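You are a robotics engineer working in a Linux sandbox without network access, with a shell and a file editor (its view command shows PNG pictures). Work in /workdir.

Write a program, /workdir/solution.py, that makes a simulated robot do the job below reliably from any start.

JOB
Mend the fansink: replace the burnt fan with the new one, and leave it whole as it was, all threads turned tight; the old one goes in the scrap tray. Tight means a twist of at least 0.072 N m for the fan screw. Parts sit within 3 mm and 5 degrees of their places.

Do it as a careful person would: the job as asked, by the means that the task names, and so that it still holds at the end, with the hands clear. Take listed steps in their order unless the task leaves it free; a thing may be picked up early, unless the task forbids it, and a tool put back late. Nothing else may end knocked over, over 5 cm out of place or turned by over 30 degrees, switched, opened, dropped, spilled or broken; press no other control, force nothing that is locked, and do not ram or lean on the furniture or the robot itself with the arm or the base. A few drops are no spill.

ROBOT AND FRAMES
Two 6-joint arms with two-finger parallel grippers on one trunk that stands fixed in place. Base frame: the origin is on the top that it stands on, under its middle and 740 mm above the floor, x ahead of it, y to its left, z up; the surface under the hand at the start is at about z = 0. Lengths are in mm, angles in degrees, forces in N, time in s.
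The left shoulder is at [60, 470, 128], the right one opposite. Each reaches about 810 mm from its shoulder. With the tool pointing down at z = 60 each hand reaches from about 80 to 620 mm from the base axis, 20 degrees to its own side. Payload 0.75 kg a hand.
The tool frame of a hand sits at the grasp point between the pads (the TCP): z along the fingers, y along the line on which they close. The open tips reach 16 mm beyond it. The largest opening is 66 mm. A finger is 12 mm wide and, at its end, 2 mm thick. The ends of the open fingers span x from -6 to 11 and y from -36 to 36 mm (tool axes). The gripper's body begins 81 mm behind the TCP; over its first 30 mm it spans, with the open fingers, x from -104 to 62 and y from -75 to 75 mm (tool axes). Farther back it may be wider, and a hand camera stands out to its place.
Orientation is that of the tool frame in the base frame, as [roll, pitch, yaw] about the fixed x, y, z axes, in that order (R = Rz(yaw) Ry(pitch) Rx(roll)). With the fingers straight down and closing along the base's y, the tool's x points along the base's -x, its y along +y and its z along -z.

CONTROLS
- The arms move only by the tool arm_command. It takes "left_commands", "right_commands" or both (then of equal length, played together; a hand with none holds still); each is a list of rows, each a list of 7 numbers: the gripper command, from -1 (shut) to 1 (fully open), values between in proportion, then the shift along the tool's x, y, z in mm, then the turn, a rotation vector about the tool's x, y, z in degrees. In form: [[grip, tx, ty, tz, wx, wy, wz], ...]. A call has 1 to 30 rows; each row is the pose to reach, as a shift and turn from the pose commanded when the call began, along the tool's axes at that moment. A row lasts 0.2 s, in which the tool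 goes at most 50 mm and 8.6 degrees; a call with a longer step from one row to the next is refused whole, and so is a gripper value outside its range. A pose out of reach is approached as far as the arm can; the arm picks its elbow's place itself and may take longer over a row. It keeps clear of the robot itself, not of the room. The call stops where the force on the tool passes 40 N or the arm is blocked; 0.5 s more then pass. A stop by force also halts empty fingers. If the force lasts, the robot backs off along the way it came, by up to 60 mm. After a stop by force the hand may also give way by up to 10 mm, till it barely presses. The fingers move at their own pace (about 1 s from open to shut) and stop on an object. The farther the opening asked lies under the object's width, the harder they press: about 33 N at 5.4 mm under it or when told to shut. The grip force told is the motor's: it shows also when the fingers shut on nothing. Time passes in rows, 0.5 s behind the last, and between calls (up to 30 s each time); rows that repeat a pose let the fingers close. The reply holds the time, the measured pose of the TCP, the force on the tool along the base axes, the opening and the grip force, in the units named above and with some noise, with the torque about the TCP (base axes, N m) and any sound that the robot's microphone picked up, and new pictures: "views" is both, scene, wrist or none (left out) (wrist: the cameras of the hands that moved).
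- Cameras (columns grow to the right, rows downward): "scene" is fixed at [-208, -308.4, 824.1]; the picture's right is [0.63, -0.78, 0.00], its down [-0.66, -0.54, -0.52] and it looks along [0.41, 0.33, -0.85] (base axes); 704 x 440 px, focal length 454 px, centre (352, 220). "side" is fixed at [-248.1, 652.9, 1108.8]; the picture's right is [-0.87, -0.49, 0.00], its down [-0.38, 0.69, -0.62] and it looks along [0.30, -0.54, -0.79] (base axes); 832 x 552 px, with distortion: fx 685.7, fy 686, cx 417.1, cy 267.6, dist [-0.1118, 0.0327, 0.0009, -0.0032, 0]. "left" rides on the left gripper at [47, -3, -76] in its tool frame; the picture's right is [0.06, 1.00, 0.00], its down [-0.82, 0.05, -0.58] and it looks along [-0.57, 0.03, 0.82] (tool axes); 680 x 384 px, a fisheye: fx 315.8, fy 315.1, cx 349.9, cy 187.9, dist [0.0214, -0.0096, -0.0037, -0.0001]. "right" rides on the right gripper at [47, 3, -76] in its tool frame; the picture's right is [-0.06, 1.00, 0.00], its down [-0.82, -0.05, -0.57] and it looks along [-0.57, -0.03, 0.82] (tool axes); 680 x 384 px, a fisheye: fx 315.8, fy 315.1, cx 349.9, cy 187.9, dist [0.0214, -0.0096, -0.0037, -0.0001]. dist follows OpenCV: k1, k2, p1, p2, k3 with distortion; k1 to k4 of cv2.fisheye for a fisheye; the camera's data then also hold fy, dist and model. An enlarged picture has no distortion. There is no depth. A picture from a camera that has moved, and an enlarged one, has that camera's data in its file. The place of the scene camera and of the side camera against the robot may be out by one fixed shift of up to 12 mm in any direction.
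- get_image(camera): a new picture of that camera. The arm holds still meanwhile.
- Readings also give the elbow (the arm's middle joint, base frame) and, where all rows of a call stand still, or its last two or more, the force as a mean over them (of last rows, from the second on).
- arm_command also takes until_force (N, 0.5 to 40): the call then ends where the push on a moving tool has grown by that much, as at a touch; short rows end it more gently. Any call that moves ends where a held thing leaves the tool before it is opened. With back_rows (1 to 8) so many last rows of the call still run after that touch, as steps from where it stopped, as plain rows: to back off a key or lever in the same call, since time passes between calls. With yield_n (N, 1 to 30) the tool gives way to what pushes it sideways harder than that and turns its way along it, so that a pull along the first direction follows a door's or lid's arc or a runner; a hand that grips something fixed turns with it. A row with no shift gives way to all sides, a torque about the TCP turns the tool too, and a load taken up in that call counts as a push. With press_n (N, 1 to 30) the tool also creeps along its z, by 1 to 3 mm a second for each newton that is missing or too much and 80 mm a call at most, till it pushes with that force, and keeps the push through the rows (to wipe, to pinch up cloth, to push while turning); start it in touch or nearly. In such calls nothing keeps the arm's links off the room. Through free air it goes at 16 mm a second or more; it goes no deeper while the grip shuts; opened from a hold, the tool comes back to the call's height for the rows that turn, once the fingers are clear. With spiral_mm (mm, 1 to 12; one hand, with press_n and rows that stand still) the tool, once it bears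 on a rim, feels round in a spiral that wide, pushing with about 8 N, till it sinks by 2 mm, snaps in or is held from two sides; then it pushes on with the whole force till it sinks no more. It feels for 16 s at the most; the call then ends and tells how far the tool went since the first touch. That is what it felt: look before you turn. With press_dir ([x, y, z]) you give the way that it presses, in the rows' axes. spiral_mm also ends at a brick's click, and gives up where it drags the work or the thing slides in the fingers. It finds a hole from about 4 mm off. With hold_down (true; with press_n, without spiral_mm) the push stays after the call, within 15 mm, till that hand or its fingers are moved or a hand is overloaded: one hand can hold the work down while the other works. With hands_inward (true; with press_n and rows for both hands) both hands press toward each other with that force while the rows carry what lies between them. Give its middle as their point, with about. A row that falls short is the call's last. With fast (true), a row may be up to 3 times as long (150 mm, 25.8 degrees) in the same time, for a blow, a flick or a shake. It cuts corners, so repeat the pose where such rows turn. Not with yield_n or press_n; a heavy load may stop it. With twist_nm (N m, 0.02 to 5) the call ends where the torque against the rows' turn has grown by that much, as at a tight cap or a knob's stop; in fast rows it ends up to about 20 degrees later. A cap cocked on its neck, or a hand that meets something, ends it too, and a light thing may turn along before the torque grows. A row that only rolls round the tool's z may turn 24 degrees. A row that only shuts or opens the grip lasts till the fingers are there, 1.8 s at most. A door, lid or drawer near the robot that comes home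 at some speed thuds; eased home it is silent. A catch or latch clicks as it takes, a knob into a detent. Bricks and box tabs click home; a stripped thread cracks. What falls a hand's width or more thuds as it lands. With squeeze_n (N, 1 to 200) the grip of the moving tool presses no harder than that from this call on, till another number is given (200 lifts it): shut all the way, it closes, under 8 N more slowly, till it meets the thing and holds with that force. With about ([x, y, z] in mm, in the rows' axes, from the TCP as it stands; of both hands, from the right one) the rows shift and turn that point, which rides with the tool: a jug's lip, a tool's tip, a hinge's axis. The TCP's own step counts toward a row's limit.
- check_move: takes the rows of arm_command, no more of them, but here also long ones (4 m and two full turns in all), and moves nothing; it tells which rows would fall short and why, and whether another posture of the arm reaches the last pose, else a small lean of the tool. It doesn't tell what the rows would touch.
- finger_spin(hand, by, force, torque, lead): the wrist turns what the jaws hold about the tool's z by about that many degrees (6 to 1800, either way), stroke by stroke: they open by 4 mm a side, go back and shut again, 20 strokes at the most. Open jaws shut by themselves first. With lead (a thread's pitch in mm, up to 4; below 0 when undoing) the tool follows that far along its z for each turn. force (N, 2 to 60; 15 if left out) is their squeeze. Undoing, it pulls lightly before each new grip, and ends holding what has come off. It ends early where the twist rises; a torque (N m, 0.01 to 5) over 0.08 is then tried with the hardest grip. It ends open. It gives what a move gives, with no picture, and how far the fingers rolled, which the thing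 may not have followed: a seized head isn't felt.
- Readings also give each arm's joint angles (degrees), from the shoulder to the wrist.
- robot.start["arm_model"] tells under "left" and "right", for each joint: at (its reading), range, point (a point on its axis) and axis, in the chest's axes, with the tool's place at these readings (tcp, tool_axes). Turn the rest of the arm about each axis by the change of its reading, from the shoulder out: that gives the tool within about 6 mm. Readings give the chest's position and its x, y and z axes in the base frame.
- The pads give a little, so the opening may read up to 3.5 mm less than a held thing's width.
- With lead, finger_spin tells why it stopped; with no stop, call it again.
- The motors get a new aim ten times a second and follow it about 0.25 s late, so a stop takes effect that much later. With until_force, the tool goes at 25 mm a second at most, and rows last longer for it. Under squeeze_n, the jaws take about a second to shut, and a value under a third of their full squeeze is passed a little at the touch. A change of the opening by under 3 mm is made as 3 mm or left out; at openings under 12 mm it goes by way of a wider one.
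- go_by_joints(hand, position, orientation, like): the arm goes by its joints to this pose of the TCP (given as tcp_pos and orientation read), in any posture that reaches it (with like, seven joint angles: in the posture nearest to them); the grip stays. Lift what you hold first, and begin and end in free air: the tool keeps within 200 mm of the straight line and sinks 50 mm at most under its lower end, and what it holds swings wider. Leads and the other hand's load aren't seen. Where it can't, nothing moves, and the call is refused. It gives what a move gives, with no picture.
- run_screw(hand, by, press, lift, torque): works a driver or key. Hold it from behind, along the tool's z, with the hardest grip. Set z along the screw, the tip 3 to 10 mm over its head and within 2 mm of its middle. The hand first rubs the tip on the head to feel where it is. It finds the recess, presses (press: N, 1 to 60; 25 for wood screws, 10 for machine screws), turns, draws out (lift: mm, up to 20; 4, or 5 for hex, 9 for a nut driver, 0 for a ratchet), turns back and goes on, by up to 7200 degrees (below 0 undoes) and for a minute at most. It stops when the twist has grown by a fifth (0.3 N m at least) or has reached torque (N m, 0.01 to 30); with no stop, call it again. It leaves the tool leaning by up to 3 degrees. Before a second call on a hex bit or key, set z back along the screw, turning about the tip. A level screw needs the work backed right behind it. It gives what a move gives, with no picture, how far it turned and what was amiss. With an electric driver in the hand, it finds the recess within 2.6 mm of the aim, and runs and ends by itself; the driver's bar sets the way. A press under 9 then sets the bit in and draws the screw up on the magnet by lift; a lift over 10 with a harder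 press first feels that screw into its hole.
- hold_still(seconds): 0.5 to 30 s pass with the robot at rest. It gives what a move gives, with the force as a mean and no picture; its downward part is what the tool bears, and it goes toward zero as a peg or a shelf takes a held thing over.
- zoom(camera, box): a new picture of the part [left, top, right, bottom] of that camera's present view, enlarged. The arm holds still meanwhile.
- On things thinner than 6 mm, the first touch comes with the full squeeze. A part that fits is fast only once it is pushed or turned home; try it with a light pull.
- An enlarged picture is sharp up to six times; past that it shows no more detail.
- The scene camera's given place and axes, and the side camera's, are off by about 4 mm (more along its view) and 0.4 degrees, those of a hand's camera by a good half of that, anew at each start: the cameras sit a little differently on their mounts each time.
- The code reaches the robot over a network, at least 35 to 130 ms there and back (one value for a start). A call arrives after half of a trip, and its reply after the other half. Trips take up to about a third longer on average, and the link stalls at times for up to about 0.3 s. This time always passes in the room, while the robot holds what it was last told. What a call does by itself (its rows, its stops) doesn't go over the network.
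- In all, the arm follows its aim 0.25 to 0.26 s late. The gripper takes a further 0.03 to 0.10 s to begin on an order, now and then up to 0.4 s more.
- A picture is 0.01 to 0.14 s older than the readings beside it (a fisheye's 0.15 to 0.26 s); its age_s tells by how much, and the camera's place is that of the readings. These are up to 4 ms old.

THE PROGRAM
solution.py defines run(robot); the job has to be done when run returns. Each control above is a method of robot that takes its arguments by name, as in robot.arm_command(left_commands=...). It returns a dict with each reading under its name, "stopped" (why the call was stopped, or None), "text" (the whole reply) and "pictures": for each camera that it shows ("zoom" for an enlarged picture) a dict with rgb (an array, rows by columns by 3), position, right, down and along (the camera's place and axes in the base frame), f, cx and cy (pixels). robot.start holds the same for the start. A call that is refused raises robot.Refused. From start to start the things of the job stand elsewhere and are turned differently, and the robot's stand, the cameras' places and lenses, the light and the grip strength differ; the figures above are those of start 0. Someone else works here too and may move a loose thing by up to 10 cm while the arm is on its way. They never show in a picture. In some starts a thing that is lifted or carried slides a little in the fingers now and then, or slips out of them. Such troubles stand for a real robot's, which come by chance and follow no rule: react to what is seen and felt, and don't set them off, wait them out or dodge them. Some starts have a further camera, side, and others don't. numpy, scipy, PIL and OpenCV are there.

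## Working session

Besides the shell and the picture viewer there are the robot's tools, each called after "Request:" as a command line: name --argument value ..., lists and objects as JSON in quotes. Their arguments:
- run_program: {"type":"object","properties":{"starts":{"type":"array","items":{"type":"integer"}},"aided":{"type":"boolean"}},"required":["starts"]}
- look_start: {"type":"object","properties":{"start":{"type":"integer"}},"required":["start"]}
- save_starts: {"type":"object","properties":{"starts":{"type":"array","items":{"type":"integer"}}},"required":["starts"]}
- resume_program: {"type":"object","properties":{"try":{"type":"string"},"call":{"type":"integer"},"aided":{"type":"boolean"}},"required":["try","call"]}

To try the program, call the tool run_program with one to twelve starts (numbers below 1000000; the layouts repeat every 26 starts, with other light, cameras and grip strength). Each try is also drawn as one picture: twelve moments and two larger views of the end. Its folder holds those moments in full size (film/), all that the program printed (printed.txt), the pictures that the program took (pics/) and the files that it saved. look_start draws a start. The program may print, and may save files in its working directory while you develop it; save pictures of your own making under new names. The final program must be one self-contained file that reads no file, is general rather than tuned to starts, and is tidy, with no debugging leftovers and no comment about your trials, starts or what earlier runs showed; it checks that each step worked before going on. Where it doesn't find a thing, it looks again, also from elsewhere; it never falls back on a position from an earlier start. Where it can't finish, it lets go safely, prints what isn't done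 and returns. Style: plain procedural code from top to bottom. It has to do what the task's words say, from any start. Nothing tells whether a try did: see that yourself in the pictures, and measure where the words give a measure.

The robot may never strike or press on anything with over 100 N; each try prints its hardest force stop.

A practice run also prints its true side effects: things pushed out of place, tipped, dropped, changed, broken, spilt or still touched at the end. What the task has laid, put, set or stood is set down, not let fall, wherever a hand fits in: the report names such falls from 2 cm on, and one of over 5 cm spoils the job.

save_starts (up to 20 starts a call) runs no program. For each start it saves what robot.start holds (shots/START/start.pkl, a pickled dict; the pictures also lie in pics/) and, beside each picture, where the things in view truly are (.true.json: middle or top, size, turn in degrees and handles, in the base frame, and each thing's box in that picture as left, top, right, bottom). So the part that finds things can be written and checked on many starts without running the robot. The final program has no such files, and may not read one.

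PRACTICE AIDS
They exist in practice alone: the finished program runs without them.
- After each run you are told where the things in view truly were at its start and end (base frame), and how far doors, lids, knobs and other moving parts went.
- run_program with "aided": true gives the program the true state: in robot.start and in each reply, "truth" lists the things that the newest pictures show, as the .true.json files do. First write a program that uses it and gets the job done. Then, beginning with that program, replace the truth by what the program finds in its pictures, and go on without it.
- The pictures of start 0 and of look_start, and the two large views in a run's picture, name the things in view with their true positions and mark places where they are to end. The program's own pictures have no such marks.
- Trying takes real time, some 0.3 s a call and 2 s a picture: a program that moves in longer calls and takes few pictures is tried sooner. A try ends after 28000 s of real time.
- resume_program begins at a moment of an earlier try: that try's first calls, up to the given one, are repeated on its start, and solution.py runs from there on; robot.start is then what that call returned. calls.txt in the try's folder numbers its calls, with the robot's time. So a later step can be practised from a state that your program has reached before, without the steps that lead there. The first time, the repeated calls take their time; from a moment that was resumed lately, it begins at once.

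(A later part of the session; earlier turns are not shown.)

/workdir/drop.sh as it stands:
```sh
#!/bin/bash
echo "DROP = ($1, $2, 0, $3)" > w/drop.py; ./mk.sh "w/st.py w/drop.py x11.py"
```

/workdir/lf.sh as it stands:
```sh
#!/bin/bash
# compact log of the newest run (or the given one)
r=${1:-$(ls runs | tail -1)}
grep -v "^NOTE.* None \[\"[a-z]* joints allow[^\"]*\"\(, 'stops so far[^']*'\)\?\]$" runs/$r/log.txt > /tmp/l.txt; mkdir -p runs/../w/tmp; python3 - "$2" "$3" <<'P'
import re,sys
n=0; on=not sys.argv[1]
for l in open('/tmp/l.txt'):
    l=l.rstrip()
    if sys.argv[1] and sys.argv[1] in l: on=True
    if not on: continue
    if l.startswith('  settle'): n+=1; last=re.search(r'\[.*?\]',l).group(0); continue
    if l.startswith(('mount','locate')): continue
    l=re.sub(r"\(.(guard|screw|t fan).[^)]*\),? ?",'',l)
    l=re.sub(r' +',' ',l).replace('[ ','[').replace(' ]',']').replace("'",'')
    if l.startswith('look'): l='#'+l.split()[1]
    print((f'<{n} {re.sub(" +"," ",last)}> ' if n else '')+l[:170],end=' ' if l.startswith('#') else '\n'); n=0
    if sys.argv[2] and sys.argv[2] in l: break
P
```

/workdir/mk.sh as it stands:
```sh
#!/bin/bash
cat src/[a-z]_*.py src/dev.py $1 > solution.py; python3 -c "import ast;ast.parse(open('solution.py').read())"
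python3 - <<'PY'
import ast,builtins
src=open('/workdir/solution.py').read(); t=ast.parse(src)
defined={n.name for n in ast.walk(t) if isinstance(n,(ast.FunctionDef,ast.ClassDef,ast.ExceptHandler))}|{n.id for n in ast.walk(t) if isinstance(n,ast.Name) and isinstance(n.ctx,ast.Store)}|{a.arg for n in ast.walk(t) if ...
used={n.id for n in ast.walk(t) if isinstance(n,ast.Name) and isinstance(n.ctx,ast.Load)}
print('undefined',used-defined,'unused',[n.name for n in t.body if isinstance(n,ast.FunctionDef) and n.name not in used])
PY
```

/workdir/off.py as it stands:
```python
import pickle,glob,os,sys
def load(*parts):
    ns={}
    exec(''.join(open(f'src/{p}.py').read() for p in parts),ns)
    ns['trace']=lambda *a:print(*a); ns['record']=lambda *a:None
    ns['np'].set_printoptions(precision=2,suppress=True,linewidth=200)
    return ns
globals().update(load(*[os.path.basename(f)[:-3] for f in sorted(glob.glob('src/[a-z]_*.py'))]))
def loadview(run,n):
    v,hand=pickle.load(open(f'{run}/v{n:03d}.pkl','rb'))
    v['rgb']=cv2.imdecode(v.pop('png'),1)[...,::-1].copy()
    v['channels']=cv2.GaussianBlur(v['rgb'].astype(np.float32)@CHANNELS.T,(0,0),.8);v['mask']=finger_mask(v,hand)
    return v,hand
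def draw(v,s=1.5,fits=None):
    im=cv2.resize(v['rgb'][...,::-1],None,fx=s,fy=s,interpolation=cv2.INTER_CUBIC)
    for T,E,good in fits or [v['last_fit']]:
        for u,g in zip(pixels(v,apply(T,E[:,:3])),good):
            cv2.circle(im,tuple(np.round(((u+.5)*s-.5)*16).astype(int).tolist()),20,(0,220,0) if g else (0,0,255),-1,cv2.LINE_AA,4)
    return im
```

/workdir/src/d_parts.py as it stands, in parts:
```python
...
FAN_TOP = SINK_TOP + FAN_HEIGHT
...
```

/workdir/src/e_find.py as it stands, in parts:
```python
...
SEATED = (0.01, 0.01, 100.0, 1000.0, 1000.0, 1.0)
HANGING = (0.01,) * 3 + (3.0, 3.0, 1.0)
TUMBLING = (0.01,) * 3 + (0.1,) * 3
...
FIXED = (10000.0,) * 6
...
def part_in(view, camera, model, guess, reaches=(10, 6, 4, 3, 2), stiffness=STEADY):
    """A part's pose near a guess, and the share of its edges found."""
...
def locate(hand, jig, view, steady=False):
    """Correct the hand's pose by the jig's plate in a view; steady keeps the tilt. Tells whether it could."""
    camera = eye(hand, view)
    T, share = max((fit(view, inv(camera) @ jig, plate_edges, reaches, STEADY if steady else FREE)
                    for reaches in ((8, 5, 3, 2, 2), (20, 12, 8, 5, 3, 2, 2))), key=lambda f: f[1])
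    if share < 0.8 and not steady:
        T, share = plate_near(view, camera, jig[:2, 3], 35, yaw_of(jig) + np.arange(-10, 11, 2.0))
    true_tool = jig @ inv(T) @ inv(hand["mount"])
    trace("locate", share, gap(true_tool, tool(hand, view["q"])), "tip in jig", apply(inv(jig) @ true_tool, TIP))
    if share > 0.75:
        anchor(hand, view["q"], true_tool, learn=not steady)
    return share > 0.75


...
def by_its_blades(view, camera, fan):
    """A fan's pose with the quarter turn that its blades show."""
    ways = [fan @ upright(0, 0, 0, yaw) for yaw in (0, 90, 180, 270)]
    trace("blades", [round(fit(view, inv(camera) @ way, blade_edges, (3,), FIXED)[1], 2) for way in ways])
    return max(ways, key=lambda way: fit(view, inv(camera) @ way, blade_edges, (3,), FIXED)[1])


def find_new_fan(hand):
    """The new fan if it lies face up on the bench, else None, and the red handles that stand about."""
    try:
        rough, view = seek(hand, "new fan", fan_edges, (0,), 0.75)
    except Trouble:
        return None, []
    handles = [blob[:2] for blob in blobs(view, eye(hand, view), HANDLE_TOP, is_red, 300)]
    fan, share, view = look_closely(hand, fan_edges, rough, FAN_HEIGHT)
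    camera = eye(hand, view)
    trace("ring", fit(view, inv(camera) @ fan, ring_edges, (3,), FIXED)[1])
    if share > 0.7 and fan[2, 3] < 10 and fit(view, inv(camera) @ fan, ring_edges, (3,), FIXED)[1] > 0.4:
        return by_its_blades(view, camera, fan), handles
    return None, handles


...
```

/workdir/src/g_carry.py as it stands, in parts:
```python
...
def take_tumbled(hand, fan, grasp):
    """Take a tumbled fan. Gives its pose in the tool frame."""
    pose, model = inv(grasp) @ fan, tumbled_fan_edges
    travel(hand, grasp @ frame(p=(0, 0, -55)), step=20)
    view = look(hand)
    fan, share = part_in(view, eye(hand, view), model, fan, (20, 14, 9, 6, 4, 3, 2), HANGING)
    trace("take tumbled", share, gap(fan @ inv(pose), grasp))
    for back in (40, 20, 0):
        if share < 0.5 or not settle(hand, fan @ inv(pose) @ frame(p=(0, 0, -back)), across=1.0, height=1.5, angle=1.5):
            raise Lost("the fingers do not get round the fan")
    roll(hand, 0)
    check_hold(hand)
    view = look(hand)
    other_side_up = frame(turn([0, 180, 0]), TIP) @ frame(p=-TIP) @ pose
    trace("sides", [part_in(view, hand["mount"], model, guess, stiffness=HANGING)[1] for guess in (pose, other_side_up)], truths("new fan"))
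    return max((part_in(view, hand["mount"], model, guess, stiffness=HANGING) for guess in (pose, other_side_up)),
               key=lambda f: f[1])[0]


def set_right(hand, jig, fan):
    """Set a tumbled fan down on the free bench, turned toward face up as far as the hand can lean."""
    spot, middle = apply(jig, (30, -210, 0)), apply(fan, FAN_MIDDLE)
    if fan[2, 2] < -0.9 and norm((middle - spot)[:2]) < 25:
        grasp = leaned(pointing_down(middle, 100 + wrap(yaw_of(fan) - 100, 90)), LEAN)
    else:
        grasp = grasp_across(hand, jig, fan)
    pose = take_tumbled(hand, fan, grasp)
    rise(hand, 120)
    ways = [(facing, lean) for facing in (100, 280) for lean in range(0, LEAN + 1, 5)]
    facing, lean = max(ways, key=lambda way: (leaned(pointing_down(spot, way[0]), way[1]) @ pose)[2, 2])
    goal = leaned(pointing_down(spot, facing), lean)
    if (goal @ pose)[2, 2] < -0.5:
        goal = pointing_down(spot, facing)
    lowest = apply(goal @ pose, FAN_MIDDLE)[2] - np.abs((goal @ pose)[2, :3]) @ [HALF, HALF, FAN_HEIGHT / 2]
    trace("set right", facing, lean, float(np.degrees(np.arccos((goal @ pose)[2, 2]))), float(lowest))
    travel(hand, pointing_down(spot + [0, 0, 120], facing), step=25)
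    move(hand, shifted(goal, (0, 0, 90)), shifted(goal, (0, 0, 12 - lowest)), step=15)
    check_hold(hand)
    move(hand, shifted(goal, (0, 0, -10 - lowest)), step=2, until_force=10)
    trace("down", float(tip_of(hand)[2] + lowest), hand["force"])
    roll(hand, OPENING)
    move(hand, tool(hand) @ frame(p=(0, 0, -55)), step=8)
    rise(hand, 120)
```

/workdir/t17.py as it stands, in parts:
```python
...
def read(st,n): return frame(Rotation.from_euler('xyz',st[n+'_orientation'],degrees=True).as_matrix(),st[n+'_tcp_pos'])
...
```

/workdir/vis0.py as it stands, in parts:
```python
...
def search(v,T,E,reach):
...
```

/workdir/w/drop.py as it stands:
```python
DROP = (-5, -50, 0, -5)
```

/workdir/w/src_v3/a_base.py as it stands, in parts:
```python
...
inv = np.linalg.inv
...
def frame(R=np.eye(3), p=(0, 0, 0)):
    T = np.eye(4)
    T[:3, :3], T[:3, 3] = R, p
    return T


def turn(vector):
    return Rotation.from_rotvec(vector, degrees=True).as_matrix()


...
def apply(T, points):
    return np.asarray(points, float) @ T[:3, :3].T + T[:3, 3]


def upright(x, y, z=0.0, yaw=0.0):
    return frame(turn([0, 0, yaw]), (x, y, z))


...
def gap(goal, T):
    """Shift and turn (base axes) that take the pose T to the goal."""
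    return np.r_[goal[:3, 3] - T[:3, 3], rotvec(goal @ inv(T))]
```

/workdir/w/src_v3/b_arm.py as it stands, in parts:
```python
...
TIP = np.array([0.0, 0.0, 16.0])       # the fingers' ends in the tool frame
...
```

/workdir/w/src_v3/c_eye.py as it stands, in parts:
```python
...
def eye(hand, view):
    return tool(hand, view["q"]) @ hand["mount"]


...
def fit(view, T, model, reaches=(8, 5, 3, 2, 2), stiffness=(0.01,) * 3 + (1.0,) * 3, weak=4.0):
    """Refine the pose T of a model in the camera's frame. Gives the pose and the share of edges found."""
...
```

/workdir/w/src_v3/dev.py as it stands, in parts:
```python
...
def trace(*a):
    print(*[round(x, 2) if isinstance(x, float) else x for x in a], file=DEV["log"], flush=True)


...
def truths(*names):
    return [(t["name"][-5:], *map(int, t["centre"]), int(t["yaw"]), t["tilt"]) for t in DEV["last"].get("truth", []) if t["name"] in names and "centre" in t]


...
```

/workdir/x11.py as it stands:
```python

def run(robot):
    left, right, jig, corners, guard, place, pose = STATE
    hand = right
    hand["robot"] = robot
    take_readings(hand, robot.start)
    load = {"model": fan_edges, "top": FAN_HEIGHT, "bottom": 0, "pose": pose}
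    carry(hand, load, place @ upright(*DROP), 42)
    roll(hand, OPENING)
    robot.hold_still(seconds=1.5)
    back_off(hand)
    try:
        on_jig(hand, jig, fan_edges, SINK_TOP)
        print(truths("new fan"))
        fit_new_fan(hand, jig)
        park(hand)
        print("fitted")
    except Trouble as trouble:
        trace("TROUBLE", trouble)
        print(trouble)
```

View /workdir/w/a.png

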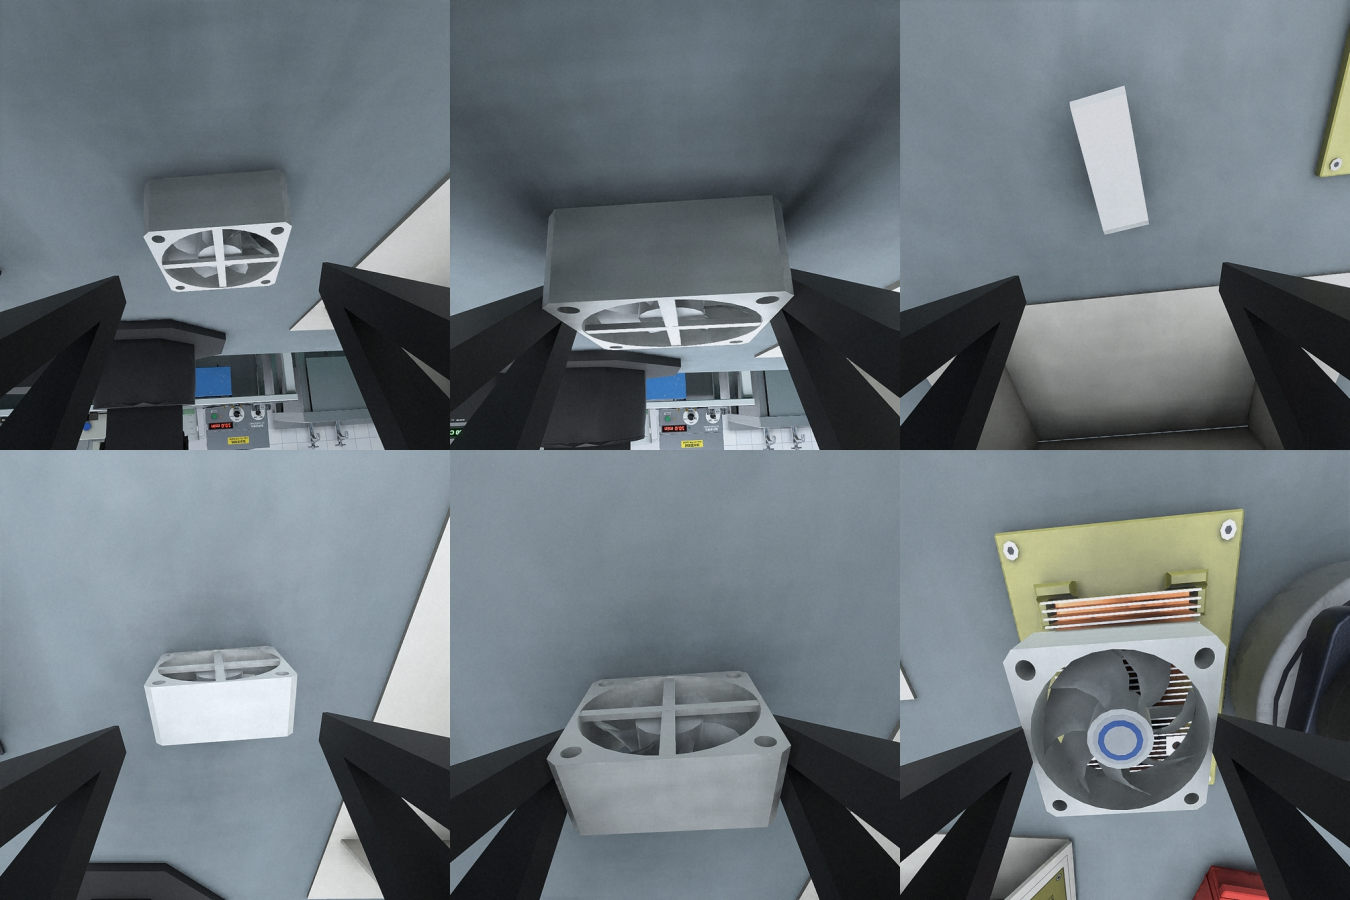

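```bash
cd /workdir && python3 - <<'E'
def sub(f,a,b):
    s=open('src/'+f).read(); assert s.count(a)==1,(f,a,s.count(a)); open('src/'+f,'w').write(s.replace(a,b))
s=open('src/g_carry.py').read()
a=s.index('    other_side_up = '); b=s.index('\n\ndef set_right')
s=s[:a]+'''    half_turn = frame(turn([0, 180, 0]), TIP) @ frame(p=-TIP)
    top_to_camera = max((pose, half_turn @ pose), key=lambda way: (inv(way) @ hand["mount"])[2, 3])
    pose = part_in(view, hand["mount"], model, top_to_camera, stiffness=HANGING)[0]
    trace("side", shows_ring(view, hand["mount"], pose), truths("new fan"))
    return pose if shows_ring(view, hand["mount"], pose) else half_turn @ pose
'''+s[b:]
s=s.replace('apply(jig, (30, -210, 0))','apply(jig, (18, -210, 0))')
open('src/g_carry.py','w').write(s)
sub('e_find.py','''def find_new_fan(hand):''','''def shows_ring(view, camera, fan):
    trace("ring", fit(view, inv(camera) @ fan, ring_edges, (5, 3), SEATED)[1])
    return fit(view, inv(camera) @ fan, ring_edges, (5, 3), SEATED)[1] > 0.4


def find_new_fan(hand):''')
sub('e_find.py','''    camera = eye(hand, view)
    trace("ring", fit(view, inv(camera) @ fan, ring_edges, (3,), FIXED)[1])
    if share > 0.7 and fan[2, 3] < 10 and fit(view, inv(camera) @ fan, ring_edges, (3,), FIXED)[1] > 0.4:
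        return by_its_blades(view, camera, fan), handles
''','''    if share > 0.7 and fan[2, 3] < 10 and shows_ring(view, eye(hand, view), fan):
        return by_its_blades(view, eye(hand, view), fan), handles
''')
E
./drop.sh 5 -68 10
```

```text
undefined {'base64'} unused ['run', 'run']
```

Request:
resume_program --try "026_start41" --call 275 --aided true

```text
start 41: the program ran to its end; ended at 493 s after 130 calls; force stops 0; side effects: none; picture: runs/033_start41/film.png
truly, at the start (base frame, mm): server heat sink middle [110.0, 0.0, 39.0], turned -90.0 degrees; new fan middle [95.0, -197.0, 13.0], turned -79.0 degrees; finger guard middle [110.0, 0.0, 66.0], turned -90.0 degrees; fan screw middle [134.0, -25.0, 54.0], turned -90.0 degrees; burnt fan middle [110.0, 0.0, 51.0], turned -90.0 degrees; scrap tray top [7.0, 257.0, 4.0], turned -106.0 degrees; cold plate leaflet middle [336.0, -210.0, 133.0], turned 90.0 degrees; fansink leaflet middle [284.0, 320.0, 133.0], turned -97.0 degrees; copper base plate middle [580.0, -160.0, 9.0], turned 90.0 degrees; hex driver middle [602.0, 340.0, 69.0], turned 90.0 degrees; manifold block middle [580.0, -305.0, 8.0], turned 90.0 degrees; scrap tray middle [7.0, 257.0, 18.0], turned -106.0 degrees; short cross screwdriver middle [-10.0, -233.0, 69.0], turned -90.0 degrees; hose fitting middle [615.0, 176.0, 23.0], turned 90.0 degrees; hose fitting middle [615.0, 224.0, 23.0], turned 90.0 degrees; fibre gasket middle [685.0, -160.0, 18.0], turned 90.0 degrees
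truly, at the end (base frame, mm): server heat sink middle [110.0, 0.0, 39.0], turned -90.0 degrees; new fan middle [110.0, 0.0, 51.0], turned -90.0 degrees; finger guard middle [9.0, 255.0, 33.0], turned -90.0 degrees; fan screw middle [-15.0, 280.0, 24.0], turned 132.0 degrees; fan screw middle [34.0, 232.0, 24.0], turned 153.0 degrees; burnt fan middle [9.0, 255.0, 17.0], turned -90.0 degrees; scrap tray top [7.0, 257.0, 4.0], turned -106.0 degrees; short cross screwdriver middle [-10.0, -233.0, 69.0], turned -90.0 degrees; fansink leaflet middle [284.0, 320.0, 133.0], turned -97.0 degrees; scrap tray middle [7.0, 257.0, 18.0], turned -106.0 degrees; cold plate leaflet middle [336.0, -210.0, 133.0], turned 90.0 degrees
[('w fan', 129, -101, 30, -91, 90)]
fitted
```

```bash
cd /workdir && ./lf.sh "" "" plan; ./drop.sh 3 -32 4
```

```text
#1 on jig fan_edges 0.33 [-2.45 -1.03 0.02 -0. -0. 0.07]
#2 on jig fan_edges 0.45 [-2.31 -0.37 -3.15 0. -0.01 0.1]
#3 seek new fan 0.24 [-32.34 -392.13 1.72] 3.69
#4 seek new fan 0.31 [129.52 -81.49 9.69] 7.24
#5 seek new fan 0.39 [129.1 17.61 18.8] 3.82
#6 seek new fan 0.3 [288.26 -384.4 -1.17] 3.6
#7 tumbled? 0.91 [139.71 -110.52 33.46] 89.83 [(w fan, 129, -101, 30, -91, 90)]
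#8 tumbled 0.85 [142.68 -110.53 31.66] 90.23
#9 take tumbled 0.64 [-2.13 0.26 -0.58 -0.16 0.46 -0.13]
<24 [ 0.47 0.84 -0.49]> #10 ring 0.07
side False [(w fan, 128, -100, 30, 93, 90)]
ring 0.07
set right 100 40 50.65 -29.66
NOTE t 424.1 right tip [146.32 -218.85 32.53] w 59.0 stopped in row 8 (right hand): the force on the tool changed by as much as was asked; the commanded pose now lies on 
down 2.87 [0.1 2.7 0.9]
#11 seek new fan 0.93 [140.56 -198.28 4.39] 11.45
#12 closely fan_edges 0.98 [143.17 -197.92 1.49] 10.93
ring 1.0
blades [0.92, 0.0, 0.08, 0.05]
plan 190.93 0 10.93
undefined {'base64'} unused ['run', 'run']
```

Request:
resume_program --try "026_start41" --call 275 --aided true

```text
start 41: the program ran to its end; ended at 500 s after 137 calls; force stops 0; side effects: none; picture: runs/034_start41/film.png
truly, at the start (base frame, mm): server heat sink middle [110.0, 0.0, 39.0], turned -90.0 degrees; new fan middle [95.0, -197.0, 13.0], turned -79.0 degrees; finger guard middle [110.0, 0.0, 66.0], turned -90.0 degrees; fan screw middle [134.0, -25.0, 54.0], turned -90.0 degrees; burnt fan middle [110.0, 0.0, 51.0], turned -90.0 degrees; scrap tray top [7.0, 257.0, 4.0], turned -106.0 degrees; cold plate leaflet middle [336.0, -210.0, 133.0], turned 90.0 degrees; fansink leaflet middle [284.0, 320.0, 133.0], turned -97.0 degrees; copper base plate middle [580.0, -160.0, 9.0], turned 90.0 degrees; hex driver middle [602.0, 340.0, 69.0], turned 90.0 degrees; manifold block middle [580.0, -305.0, 8.0], turned 90.0 degrees; scrap tray middle [7.0, 257.0, 18.0], turned -106.0 degrees; short cross screwdriver middle [-10.0, -233.0, 69.0], turned -90.0 degrees; hose fitting middle [615.0, 176.0, 23.0], turned 90.0 degrees; hose fitting middle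 [615.0, 224.0, 23.0], turned 90.0 degrees; fibre gasket middle [685.0, -160.0, 18.0], turned 90.0 degrees
truly, at the end (base frame, mm): server heat sink middle [110.0, 0.0, 39.0], turned -90.0 degrees; new fan middle [110.0, 0.0, 51.0], turned -90.0 degrees; finger guard middle [9.0, 255.0, 33.0], turned -90.0 degrees; fan screw middle [-15.0, 280.0, 24.0], turned 132.0 degrees; fan screw middle [34.0, 232.0, 24.0], turned 153.0 degrees; burnt fan middle [9.0, 255.0, 17.0], turned -90.0 degrees; scrap tray top [7.0, 257.0, 4.0], turned -106.0 degrees; short cross screwdriver middle [-10.0, -233.0, 69.0], turned -90.0 degrees; fansink leaflet middle [284.0, 320.0, 133.0], turned -97.0 degrees; scrap tray middle [7.0, 257.0, 18.0], turned -106.0 degrees; cold plate leaflet middle [336.0, -210.0, 133.0], turned 90.0 degrees
[('w fan', 98, -78, 29, -101, 41)]
fitted
```

```bash
cd /workdir && ./lf.sh "" "" plan; ./drop.sh 2 -14 2
```

```text
#1 on jig fan_edges 0.33 [-2.75 -1.09 -0.35 -0. -0. 0.08]
#2 on jig fan_edges 0.39 [-4.91 0.57 1.97 0. -0. 0.04]
#3 seek new fan 0.73 [103.63 -95.74 12.93] 84.21
#4 seek new fan 0.53 [102.39 -92.63 -0.15] 83.31
#5 seek new fan 0.49 [106.59 -88.81 13.81] 82.79
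#6 seek new fan 0.54 [103.29 -94.91 5.15] 83.99
#7 tumbled? 0.85 [106.74 -89.7 30.33] 41.2 [(w fan, 98, -78, 29, -101, 41)]
#8 tumbled 0.88 [107.85 -89.62 29.98] 41.21
#9 take tumbled 0.84 [0.43 0.11 -0.68 0.07 -0.02 -0.04]
<23 [-0.2 -0.13 0.1 ]> #10 ring 0.82
side True [(w fan, 97, -78, 29, -100, 41)]
ring 0.82
set right 280 40 2.01 -13.25
NOTE t 425.1 right tip [144.95 -220.24 14.23] w 59.0 stopped in row 8 (right hand): the force on the tool changed by as much as was asked; the commanded pose now lies on 
down 0.98 [0.3 -1.5 -0.7]
#11 seek new fan 1.0 [142.64 -220.27 3.75] 11.29
#12 closely fan_edges 0.98 [144.95 -220.48 1.2] 10.7
ring 1.0
blades [0.92, 0.0, 0.03, 0.03]
plan 190.7 0 10.7
undefined {'base64'} unused ['run', 'run']
```

Request:
resume_program --try "026_start41" --call 275 --aided true

```text
start 41: the program ran to its end; ended at 501 s after 131 calls; force stops 0; side effects: none; picture: runs/035_start41/film.png
truly, at the start (base frame, mm): server heat sink middle [110.0, 0.0, 39.0], turned -90.0 degrees; new fan middle [95.0, -197.0, 13.0], turned -79.0 degrees; finger guard middle [110.0, 0.0, 66.0], turned -90.0 degrees; fan screw middle [134.0, -25.0, 54.0], turned -90.0 degrees; burnt fan middle [110.0, 0.0, 51.0], turned -90.0 degrees; scrap tray top [7.0, 257.0, 4.0], turned -106.0 degrees; cold plate leaflet middle [336.0, -210.0, 133.0], turned 90.0 degrees; fansink leaflet middle [284.0, 320.0, 133.0], turned -97.0 degrees; copper base plate middle [580.0, -160.0, 9.0], turned 90.0 degrees; hex driver middle [602.0, 340.0, 69.0], turned 90.0 degrees; manifold block middle [580.0, -305.0, 8.0], turned 90.0 degrees; scrap tray middle [7.0, 257.0, 18.0], turned -106.0 degrees; short cross screwdriver middle [-10.0, -233.0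, 69.0], turned -90.0 degrees; hose fitting middle [615.0, 176.0, 23.0], turned 90.0 degrees; hose fitting middle [615.0, 224.0, 23.0], turned 90.0 degrees; fibre gasket middle [685.0, -160.0, 18.0], turned 90.0 degrees
truly, at the end (base frame, mm): server heat sink middle [110.0, 0.0, 39.0], turned -90.0 degrees; new fan middle [110.0, 1.0, 51.0], turned -90.0 degrees; finger guard middle [9.0, 255.0, 33.0], turned -90.0 degrees; fan screw middle [-15.0, 280.0, 24.0], turned 132.0 degrees; fan screw middle [34.0, 232.0, 24.0], turned 153.0 degrees; burnt fan middle [9.0, 255.0, 17.0], turned -90.0 degrees; scrap tray top [7.0, 257.0, 4.0], turned -106.0 degrees; short cross screwdriver middle [-10.0, -233.0, 69.0], turned -90.0 degrees; fansink leaflet middle [284.0, 320.0, 133.0], turned -97.0 degrees; scrap tray middle [7.0, 257.0, 18.0], turned -106.0 degrees; cold plate leaflet middle [336.0, -210.0, 133.0], turned 90.0 degrees
[('w fan', 117, -17, 65, -92, 33)]
fitted
```

```bash
cd /workdir && ./lf.sh "" "" plan; ./drop.sh 2 -3 1
```

```text
#1 on jig fan_edges 0.24 [-2.61 -1.15 0.1 -0. 0. 0.22]
#2 #3 on jig fan_edges 0.25 [-2.02 0.25 -2.35 -0. 0. 0.19]
#4 seek new fan 0.36 [136.78 -55.79 -2.71] 3.84
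#5 seek new fan 0.27 [-38.34 -396.64 1.18] 3.55
#6 seek new fan 0.4 [139.51 -23. -8.07] 87.96
#7 seek new fan 0.3 [381.05 -376.21 0.71] 84.07
#8 tumbled? 0.91 [122.52 -28.09 65.92] 32.49 [(w fan, 117, -17, 65, -92, 33)]
#9 tumbled 0.92 [123.95 -28.2 65.16] 32.41
#10 take tumbled 0.9 [0.24 0.4 -0.06 0.04 0.01 -0.07]
<23 [-0.02 0.64 -1.48]> #11 ring 1.0
side True [(w fan, 117, -18, 65, -91, 32)]
ring 1.0
set right 100 30 2.02 -14.69
NOTE t 428.9 right tip [146.98 -218.02 13.68] w 59.2 stopped in row 11 (right hand): the force on the tool changed by as much as was asked; the commanded pose now lies on
down -1.01 [-0.2 -0.7 -1.1]
#12 seek new fan 0.93 [144.07 -220.73 3.94] 11.86
#13 closely fan_edges 0.97 [147.12 -220.18 1.72] 11.52
ring 1.0
blades [0.02, 0.08, 0.08, 0.9]
plan 191.52 0 -78.48
undefined {'base64'} unused ['run', 'run']
```

Request:
resume_program --try "026_start41" --call 275 --aided true

```text
start 41: the program ran to its end; ended at 505 s after 137 calls; force stops 0; side effects: none; picture: runs/036_start41/film.png
truly, at the start (base frame, mm): server heat sink middle [110.0, 0.0, 39.0], turned -90.0 degrees; new fan middle [95.0, -197.0, 13.0], turned -79.0 degrees; finger guard middle [110.0, 0.0, 66.0], turned -90.0 degrees; fan screw middle [134.0, -25.0, 54.0], turned -90.0 degrees; burnt fan middle [110.0, 0.0, 51.0], turned -90.0 degrees; scrap tray top [7.0, 257.0, 4.0], turned -106.0 degrees; cold plate leaflet middle [336.0, -210.0, 133.0], turned 90.0 degrees; fansink leaflet middle [284.0, 320.0, 133.0], turned -97.0 degrees; copper base plate middle [580.0, -160.0, 9.0], turned 90.0 degrees; hex driver middle [602.0, 340.0, 69.0], turned 90.0 degrees; manifold block middle [580.0, -305.0, 8.0], turned 90.0 degrees; scrap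 tray middle [7.0, 257.0, 18.0], turned -106.0 degrees; short cross screwdriver middle [-10.0, -233.0, 69.0], turned -90.0 degrees; hose fitting middle [615.0, 176.0, 23.0], turned 90.0 degrees; hose fitting middle [615.0, 224.0, 23.0], turned 90.0 degrees; fibre gasket middle [685.0, -160.0, 18.0], turned 90.0 degrees
truly, at the end (base frame, mm): server heat sink middle [110.0, 0.0, 39.0], turned -90.0 degrees; new fan middle [110.0, -1.0, 51.0], turned -90.0 degrees; finger guard middle [9.0, 255.0, 33.0], turned -90.0 degrees; fan screw middle [-15.0, 280.0, 24.0], turned 132.0 degrees; fan screw middle [34.0, 232.0, 24.0], turned 153.0 degrees; burnt fan middle [9.0, 255.0, 17.0], turned -90.0 degrees; scrap tray top [7.0, 257.0, 4.0], turned -106.0 degrees; short cross screwdriver middle [-10.0, -233.0, 69.0], turned -90.0 degrees; fansink leaflet middle [284.0, 320.0, 133.0], turned -97.0 degrees; scrap tray middle [7.0, 257.0, 18.0], turned -106.0 degrees; cold plate leaflet middle [336.0, -210.0, 133.0], turned 90.0 degrees
[('w fan', 125, -18, 51, -74, 0)]
fitted
```

```bash
cd /workdir && ./lf.sh "" "" plan
```

```text
#1 on jig fan_edges 0.25 [0.1 -1.06 0.19 -0. 0. 0.2]
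#2 on jig fan_edges 0.25 [-2.18 -0.26 -3.24 -0. -0. 0.15]
#3 seek new fan 0.35 [134.05 -58.81 5.14] 3.79
#4 seek new fan 0.26 [-38.06 -396.69 2.38] 3.61
#5 seek new fan 0.43 [141.41 -23.91 -4.28] 19.56
#6 seek new fan 0.29 [373.07 -375.82 2.22] 83.83
#7 tumbled? 0.9 [129.68 -28.81 52.12] 0.58 [(w fan, 125, -18, 51, -74, 0)]
#8 tumbled 0.95 [131.93 -28.69 51.23] 0.79
#9 take tumbled 0.88 [0.31 0.41 -0.31 -0.17 0.63 -0.16]
<25 [-0.07 -0.45 -0.81]> #10 ring 0.93
side True [(w fan, 124, -18, 51, -74, 0)]
ring 0.93
set right 100 0 1.11 -14.45
NOTE t 428.1 right tip [146.46 -220.1 15.49] w 59.0 stopped in row 9 (right hand): the force on the tool changed by as much as was asked; the commanded pose now lies on t
down 1.05 [-1.5 -3.8 -0.6]
#11 seek new fan 0.95 [142.7 -220.91 4.06] 11.07
#12 closely fan_edges 0.97 [145.4 -220.93 1.63] 10.46
ring 1.0
blades [0.02, 0.03, 0.06, 0.9]
plan 190.46 0 -79.54
```

```bash
cd /workdir && grep -h "^locate" runs/03[2-6]_start41/log.txt | awk '{printf "%s ",$2}'; echo; cat > t72.py <<'E'
from off import *
import re,off
off.trace=lambda *a:None
for k in list(globals()):
    f=globals()[k]
    if callable(f) and hasattr(f,'__globals__') and 'trace' in f.__globals__: f.__globals__['trace']=lambda *a:None
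for run in sorted(glob.glob('runs/02[023]_start*')):
    L=open(run+'/log.txt').read()
    out=[]
    for m in re.finditer(r'look (\d+) .*\nclosely fan_edges \S+ \[(.*?)\] (\S+)',L):
        v,hand=loadview(run,int(m.group(1))); cam=eye(hand,v)
        fan=upright(*map(float,m.group(2).split()),float(m.group(3)))
        T,s=part_in(v,cam,fan_edges,fan,(4,3,2),TUMBLING)
        out.append(f"z {fan[2,3]:.1f} tilt {np.degrees(np.arccos(T[2,2])):.1f} ring {fit(v,inv(cam)@fan,ring_edges,(5,3),SEATED)[1]:.2f}")
    if 'SAVE s4' in L:
        n=int(re.search(r'look (\d+)',L.split('SAVE s4')[1]).group(1)); v,hand=loadview(run,n)
        jig=pickle.load(open(run+'/s4.pkl','rb'))[2]
        locate(hand,jig,v); g,s=part_in(v,eye(hand,v),guard_edges,jig@upright(0,0,FAN_TOP),(8,5,3,2,2))
        out.append(f"guard@110 {s:.2f} {gap(g,jig@upright(0,0,FAN_TOP))[:3].round(1)} @95 {re.findall(r'on jig guard_edges (.{4})',L)}")
    print(run[5:],' | '.join(out))
E
python3 t72.py | cut -c1-200
```

```text
0.99 1.0 1.0 0.98 0.99 1.0 0.98 0.99 0.87 0.86 0.98 0.99 0.78 0.74 0.8 0.99 0.99 0.83 0.84 0.99 0.99 
020_start0 guard@110 0.73 [-0.3  0.4 -0.4] @95 ['0.74', '0.68', '0.73', '0.65']
020_start10 
020_start11 guard@110 0.67 [ 0.1 -0.1 -0.1] @95 ['0.73', '0.78', '0.74', '0.76']
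020_start12 guard@110 0.68 [-0.2  0.3 -0. ] @95 ['0.89', '0.72', '0.73', '0.59']
020_start13 
020_start16 guard@110 0.76 [-0.   0.4 -0. ] @95 ['0.72', '0.88', '0.69', '0.6 ']
020_start17 guard@110 0.73 [ 0.4 -0.6 -0.4] @95 ['0.71', '0.7 ', '0.67', '0.71']
020_start2 
020_start4 guard@110 0.75 [-0.2 -0.5 -0.1] @95 ['0.74', '0.76', '0.77', '0.83']
020_start7 guard@110 0.77 [ 0.1 -0.7 -0.3] @95 ['0.73', '0.86', '0.64', '0.8 ']
020_start8 guard@110 0.73 [ 0.3  0.1 -0.2] @95 ['0.89', '0.77', '0.71', '0.6 ']
020_start9 guard@110 0.81 [ 0.8  0.9 -0.3] @95 ['0.66', '0.77', '0.78', '0.69']
022_start1 z 0.9 tilt 0.2 ring 1.00 | guard@110 0.76 [ 0.1 -0.5 -0.1] @95 ['0.83', '0.83', '0.7 ', '0.83']
022_start10 z 0.6 tilt 0.1 ring 1.00 | guard@110 0.68 [-0.4  0.6 -0.2] @95 ['0.66', '0.79', '0.74', '0.74']
022_start13 z 1.7 tilt 0.0 ring 1.00 | guard@110 0.77 [ 0.6  0.6 -0. ] @95 ['0.77', '0.71', '0.67', '0.72']
022_start19 z 2.2 tilt 0.2 ring 1.00 | guard@110 0.76 [ 0.  -0.9 -0.1] @95 ['0.87', '0.82', '0.79', '0.83']
022_start2 z -0.7 tilt 0.2 ring 1.00 | z -0.6 tilt 0.2 ring 1.00 | z -0.1 tilt 0.2 ring 1.00 | guard@110 0.76 [ 0.   0.2 -0.5] @95 ['0.83', '0.63', '0.73', '0.8 ']
022_start21 z 1.5 tilt 0.2 ring 1.00 | guard@110 0.72 [-0.  -0.6 -0.3] @95 ['0.85', '0.83', '0.8 ', '0.81']
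022_start22 z 1.8 tilt 0.4 ring 1.00 | guard@110 0.71 [-0.6  0.3 -0.2] @95 ['0.75', '0.7 ', '0.78', '0.7 ']
022_start23 z 1.3 tilt 0.3 ring 1.00
022_start24 z 1.0 tilt 0.1 ring 1.00 | guard@110 0.80 [ 0.6  0.4 -0.1] @95 ['0.8 ', '0.73', '0.74', '0.78']
022_start25 z 1.8 tilt 0.6 ring 1.00 | guard@110 0.77 [ 0.6 -0.3 -0. ] @95 ['0.74', '0.83', '0.81', '0.8 ']
022_start3 z 1.5 tilt 0.3 ring 1.00 | guard@110 0.73 [-0.2  0.7 -0.1] @95 ['0.81', '0.81', '0.82', '0.7 ']
022_start6 z 0.9 tilt 0.2 ring 1.00
023_start31 z 0.5 tilt 0.2 ring 1.00 | guard@110 0.74 [ 0.2 -0.4 -0.7] @95 ['0.69', '0.7 ', '0.73', '0.69']
023_start32 z 1.2 tilt 0.2 ring 1.00 | guard@110 0.74 [ 0.3 -0.9 -0.1] @95 ['0.67', '0.76', '0.75', '0.69']
023_start37 z 0.9 tilt 0.2 ring 1.00 | z 0.7 tilt 0.0 ring 1.00 | guard@110 0.73 [ 0.4  0.5 -0.2] @95 ['0.85', '0.77', '0.74', '0.79']
023_start38 z 0.6 tilt 0.2 ring 1.00 | guard@110 0.74 [-0.1  0.3 -0.1] @95 ['0.83', '0.73', '0.67', '0.81']
023_start40 z 2.0 tilt 0.3 ring 1.00 | guard@110 0.74 [ 0.2  0.6 -0.2] @95 ['0.68', '0.73', '0.7 ', '0.68']
023_start41 z 1.2 tilt 0.3 ring 1.00 | guard@110 0.74 [-0.  -0.7  0.1] @95 ['0.7 ', '0.77', '0.8 ', '0.72']
023_start45 z 1.7 tilt 0.3 ring 1.00 | guard@110 0.81 [-0.1  0.2 -0.1] @95 ['0.81', '0.68', '0.73', '0.8 ']
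023_start46 z 0.9 tilt 0.3 ring 1.00 | guard@110 0.78 [ 0.2 -0.8 -0. ] @95 ['0.72', '0.73', '0.78', '0.75']
023_start49 z 1.8 tilt 0.1 ring 1.00 | guard@110 0.73 [ 0.9 -0.3 -0.5] @95 ['0.77', '0.73', '0.69', '0.75']
```

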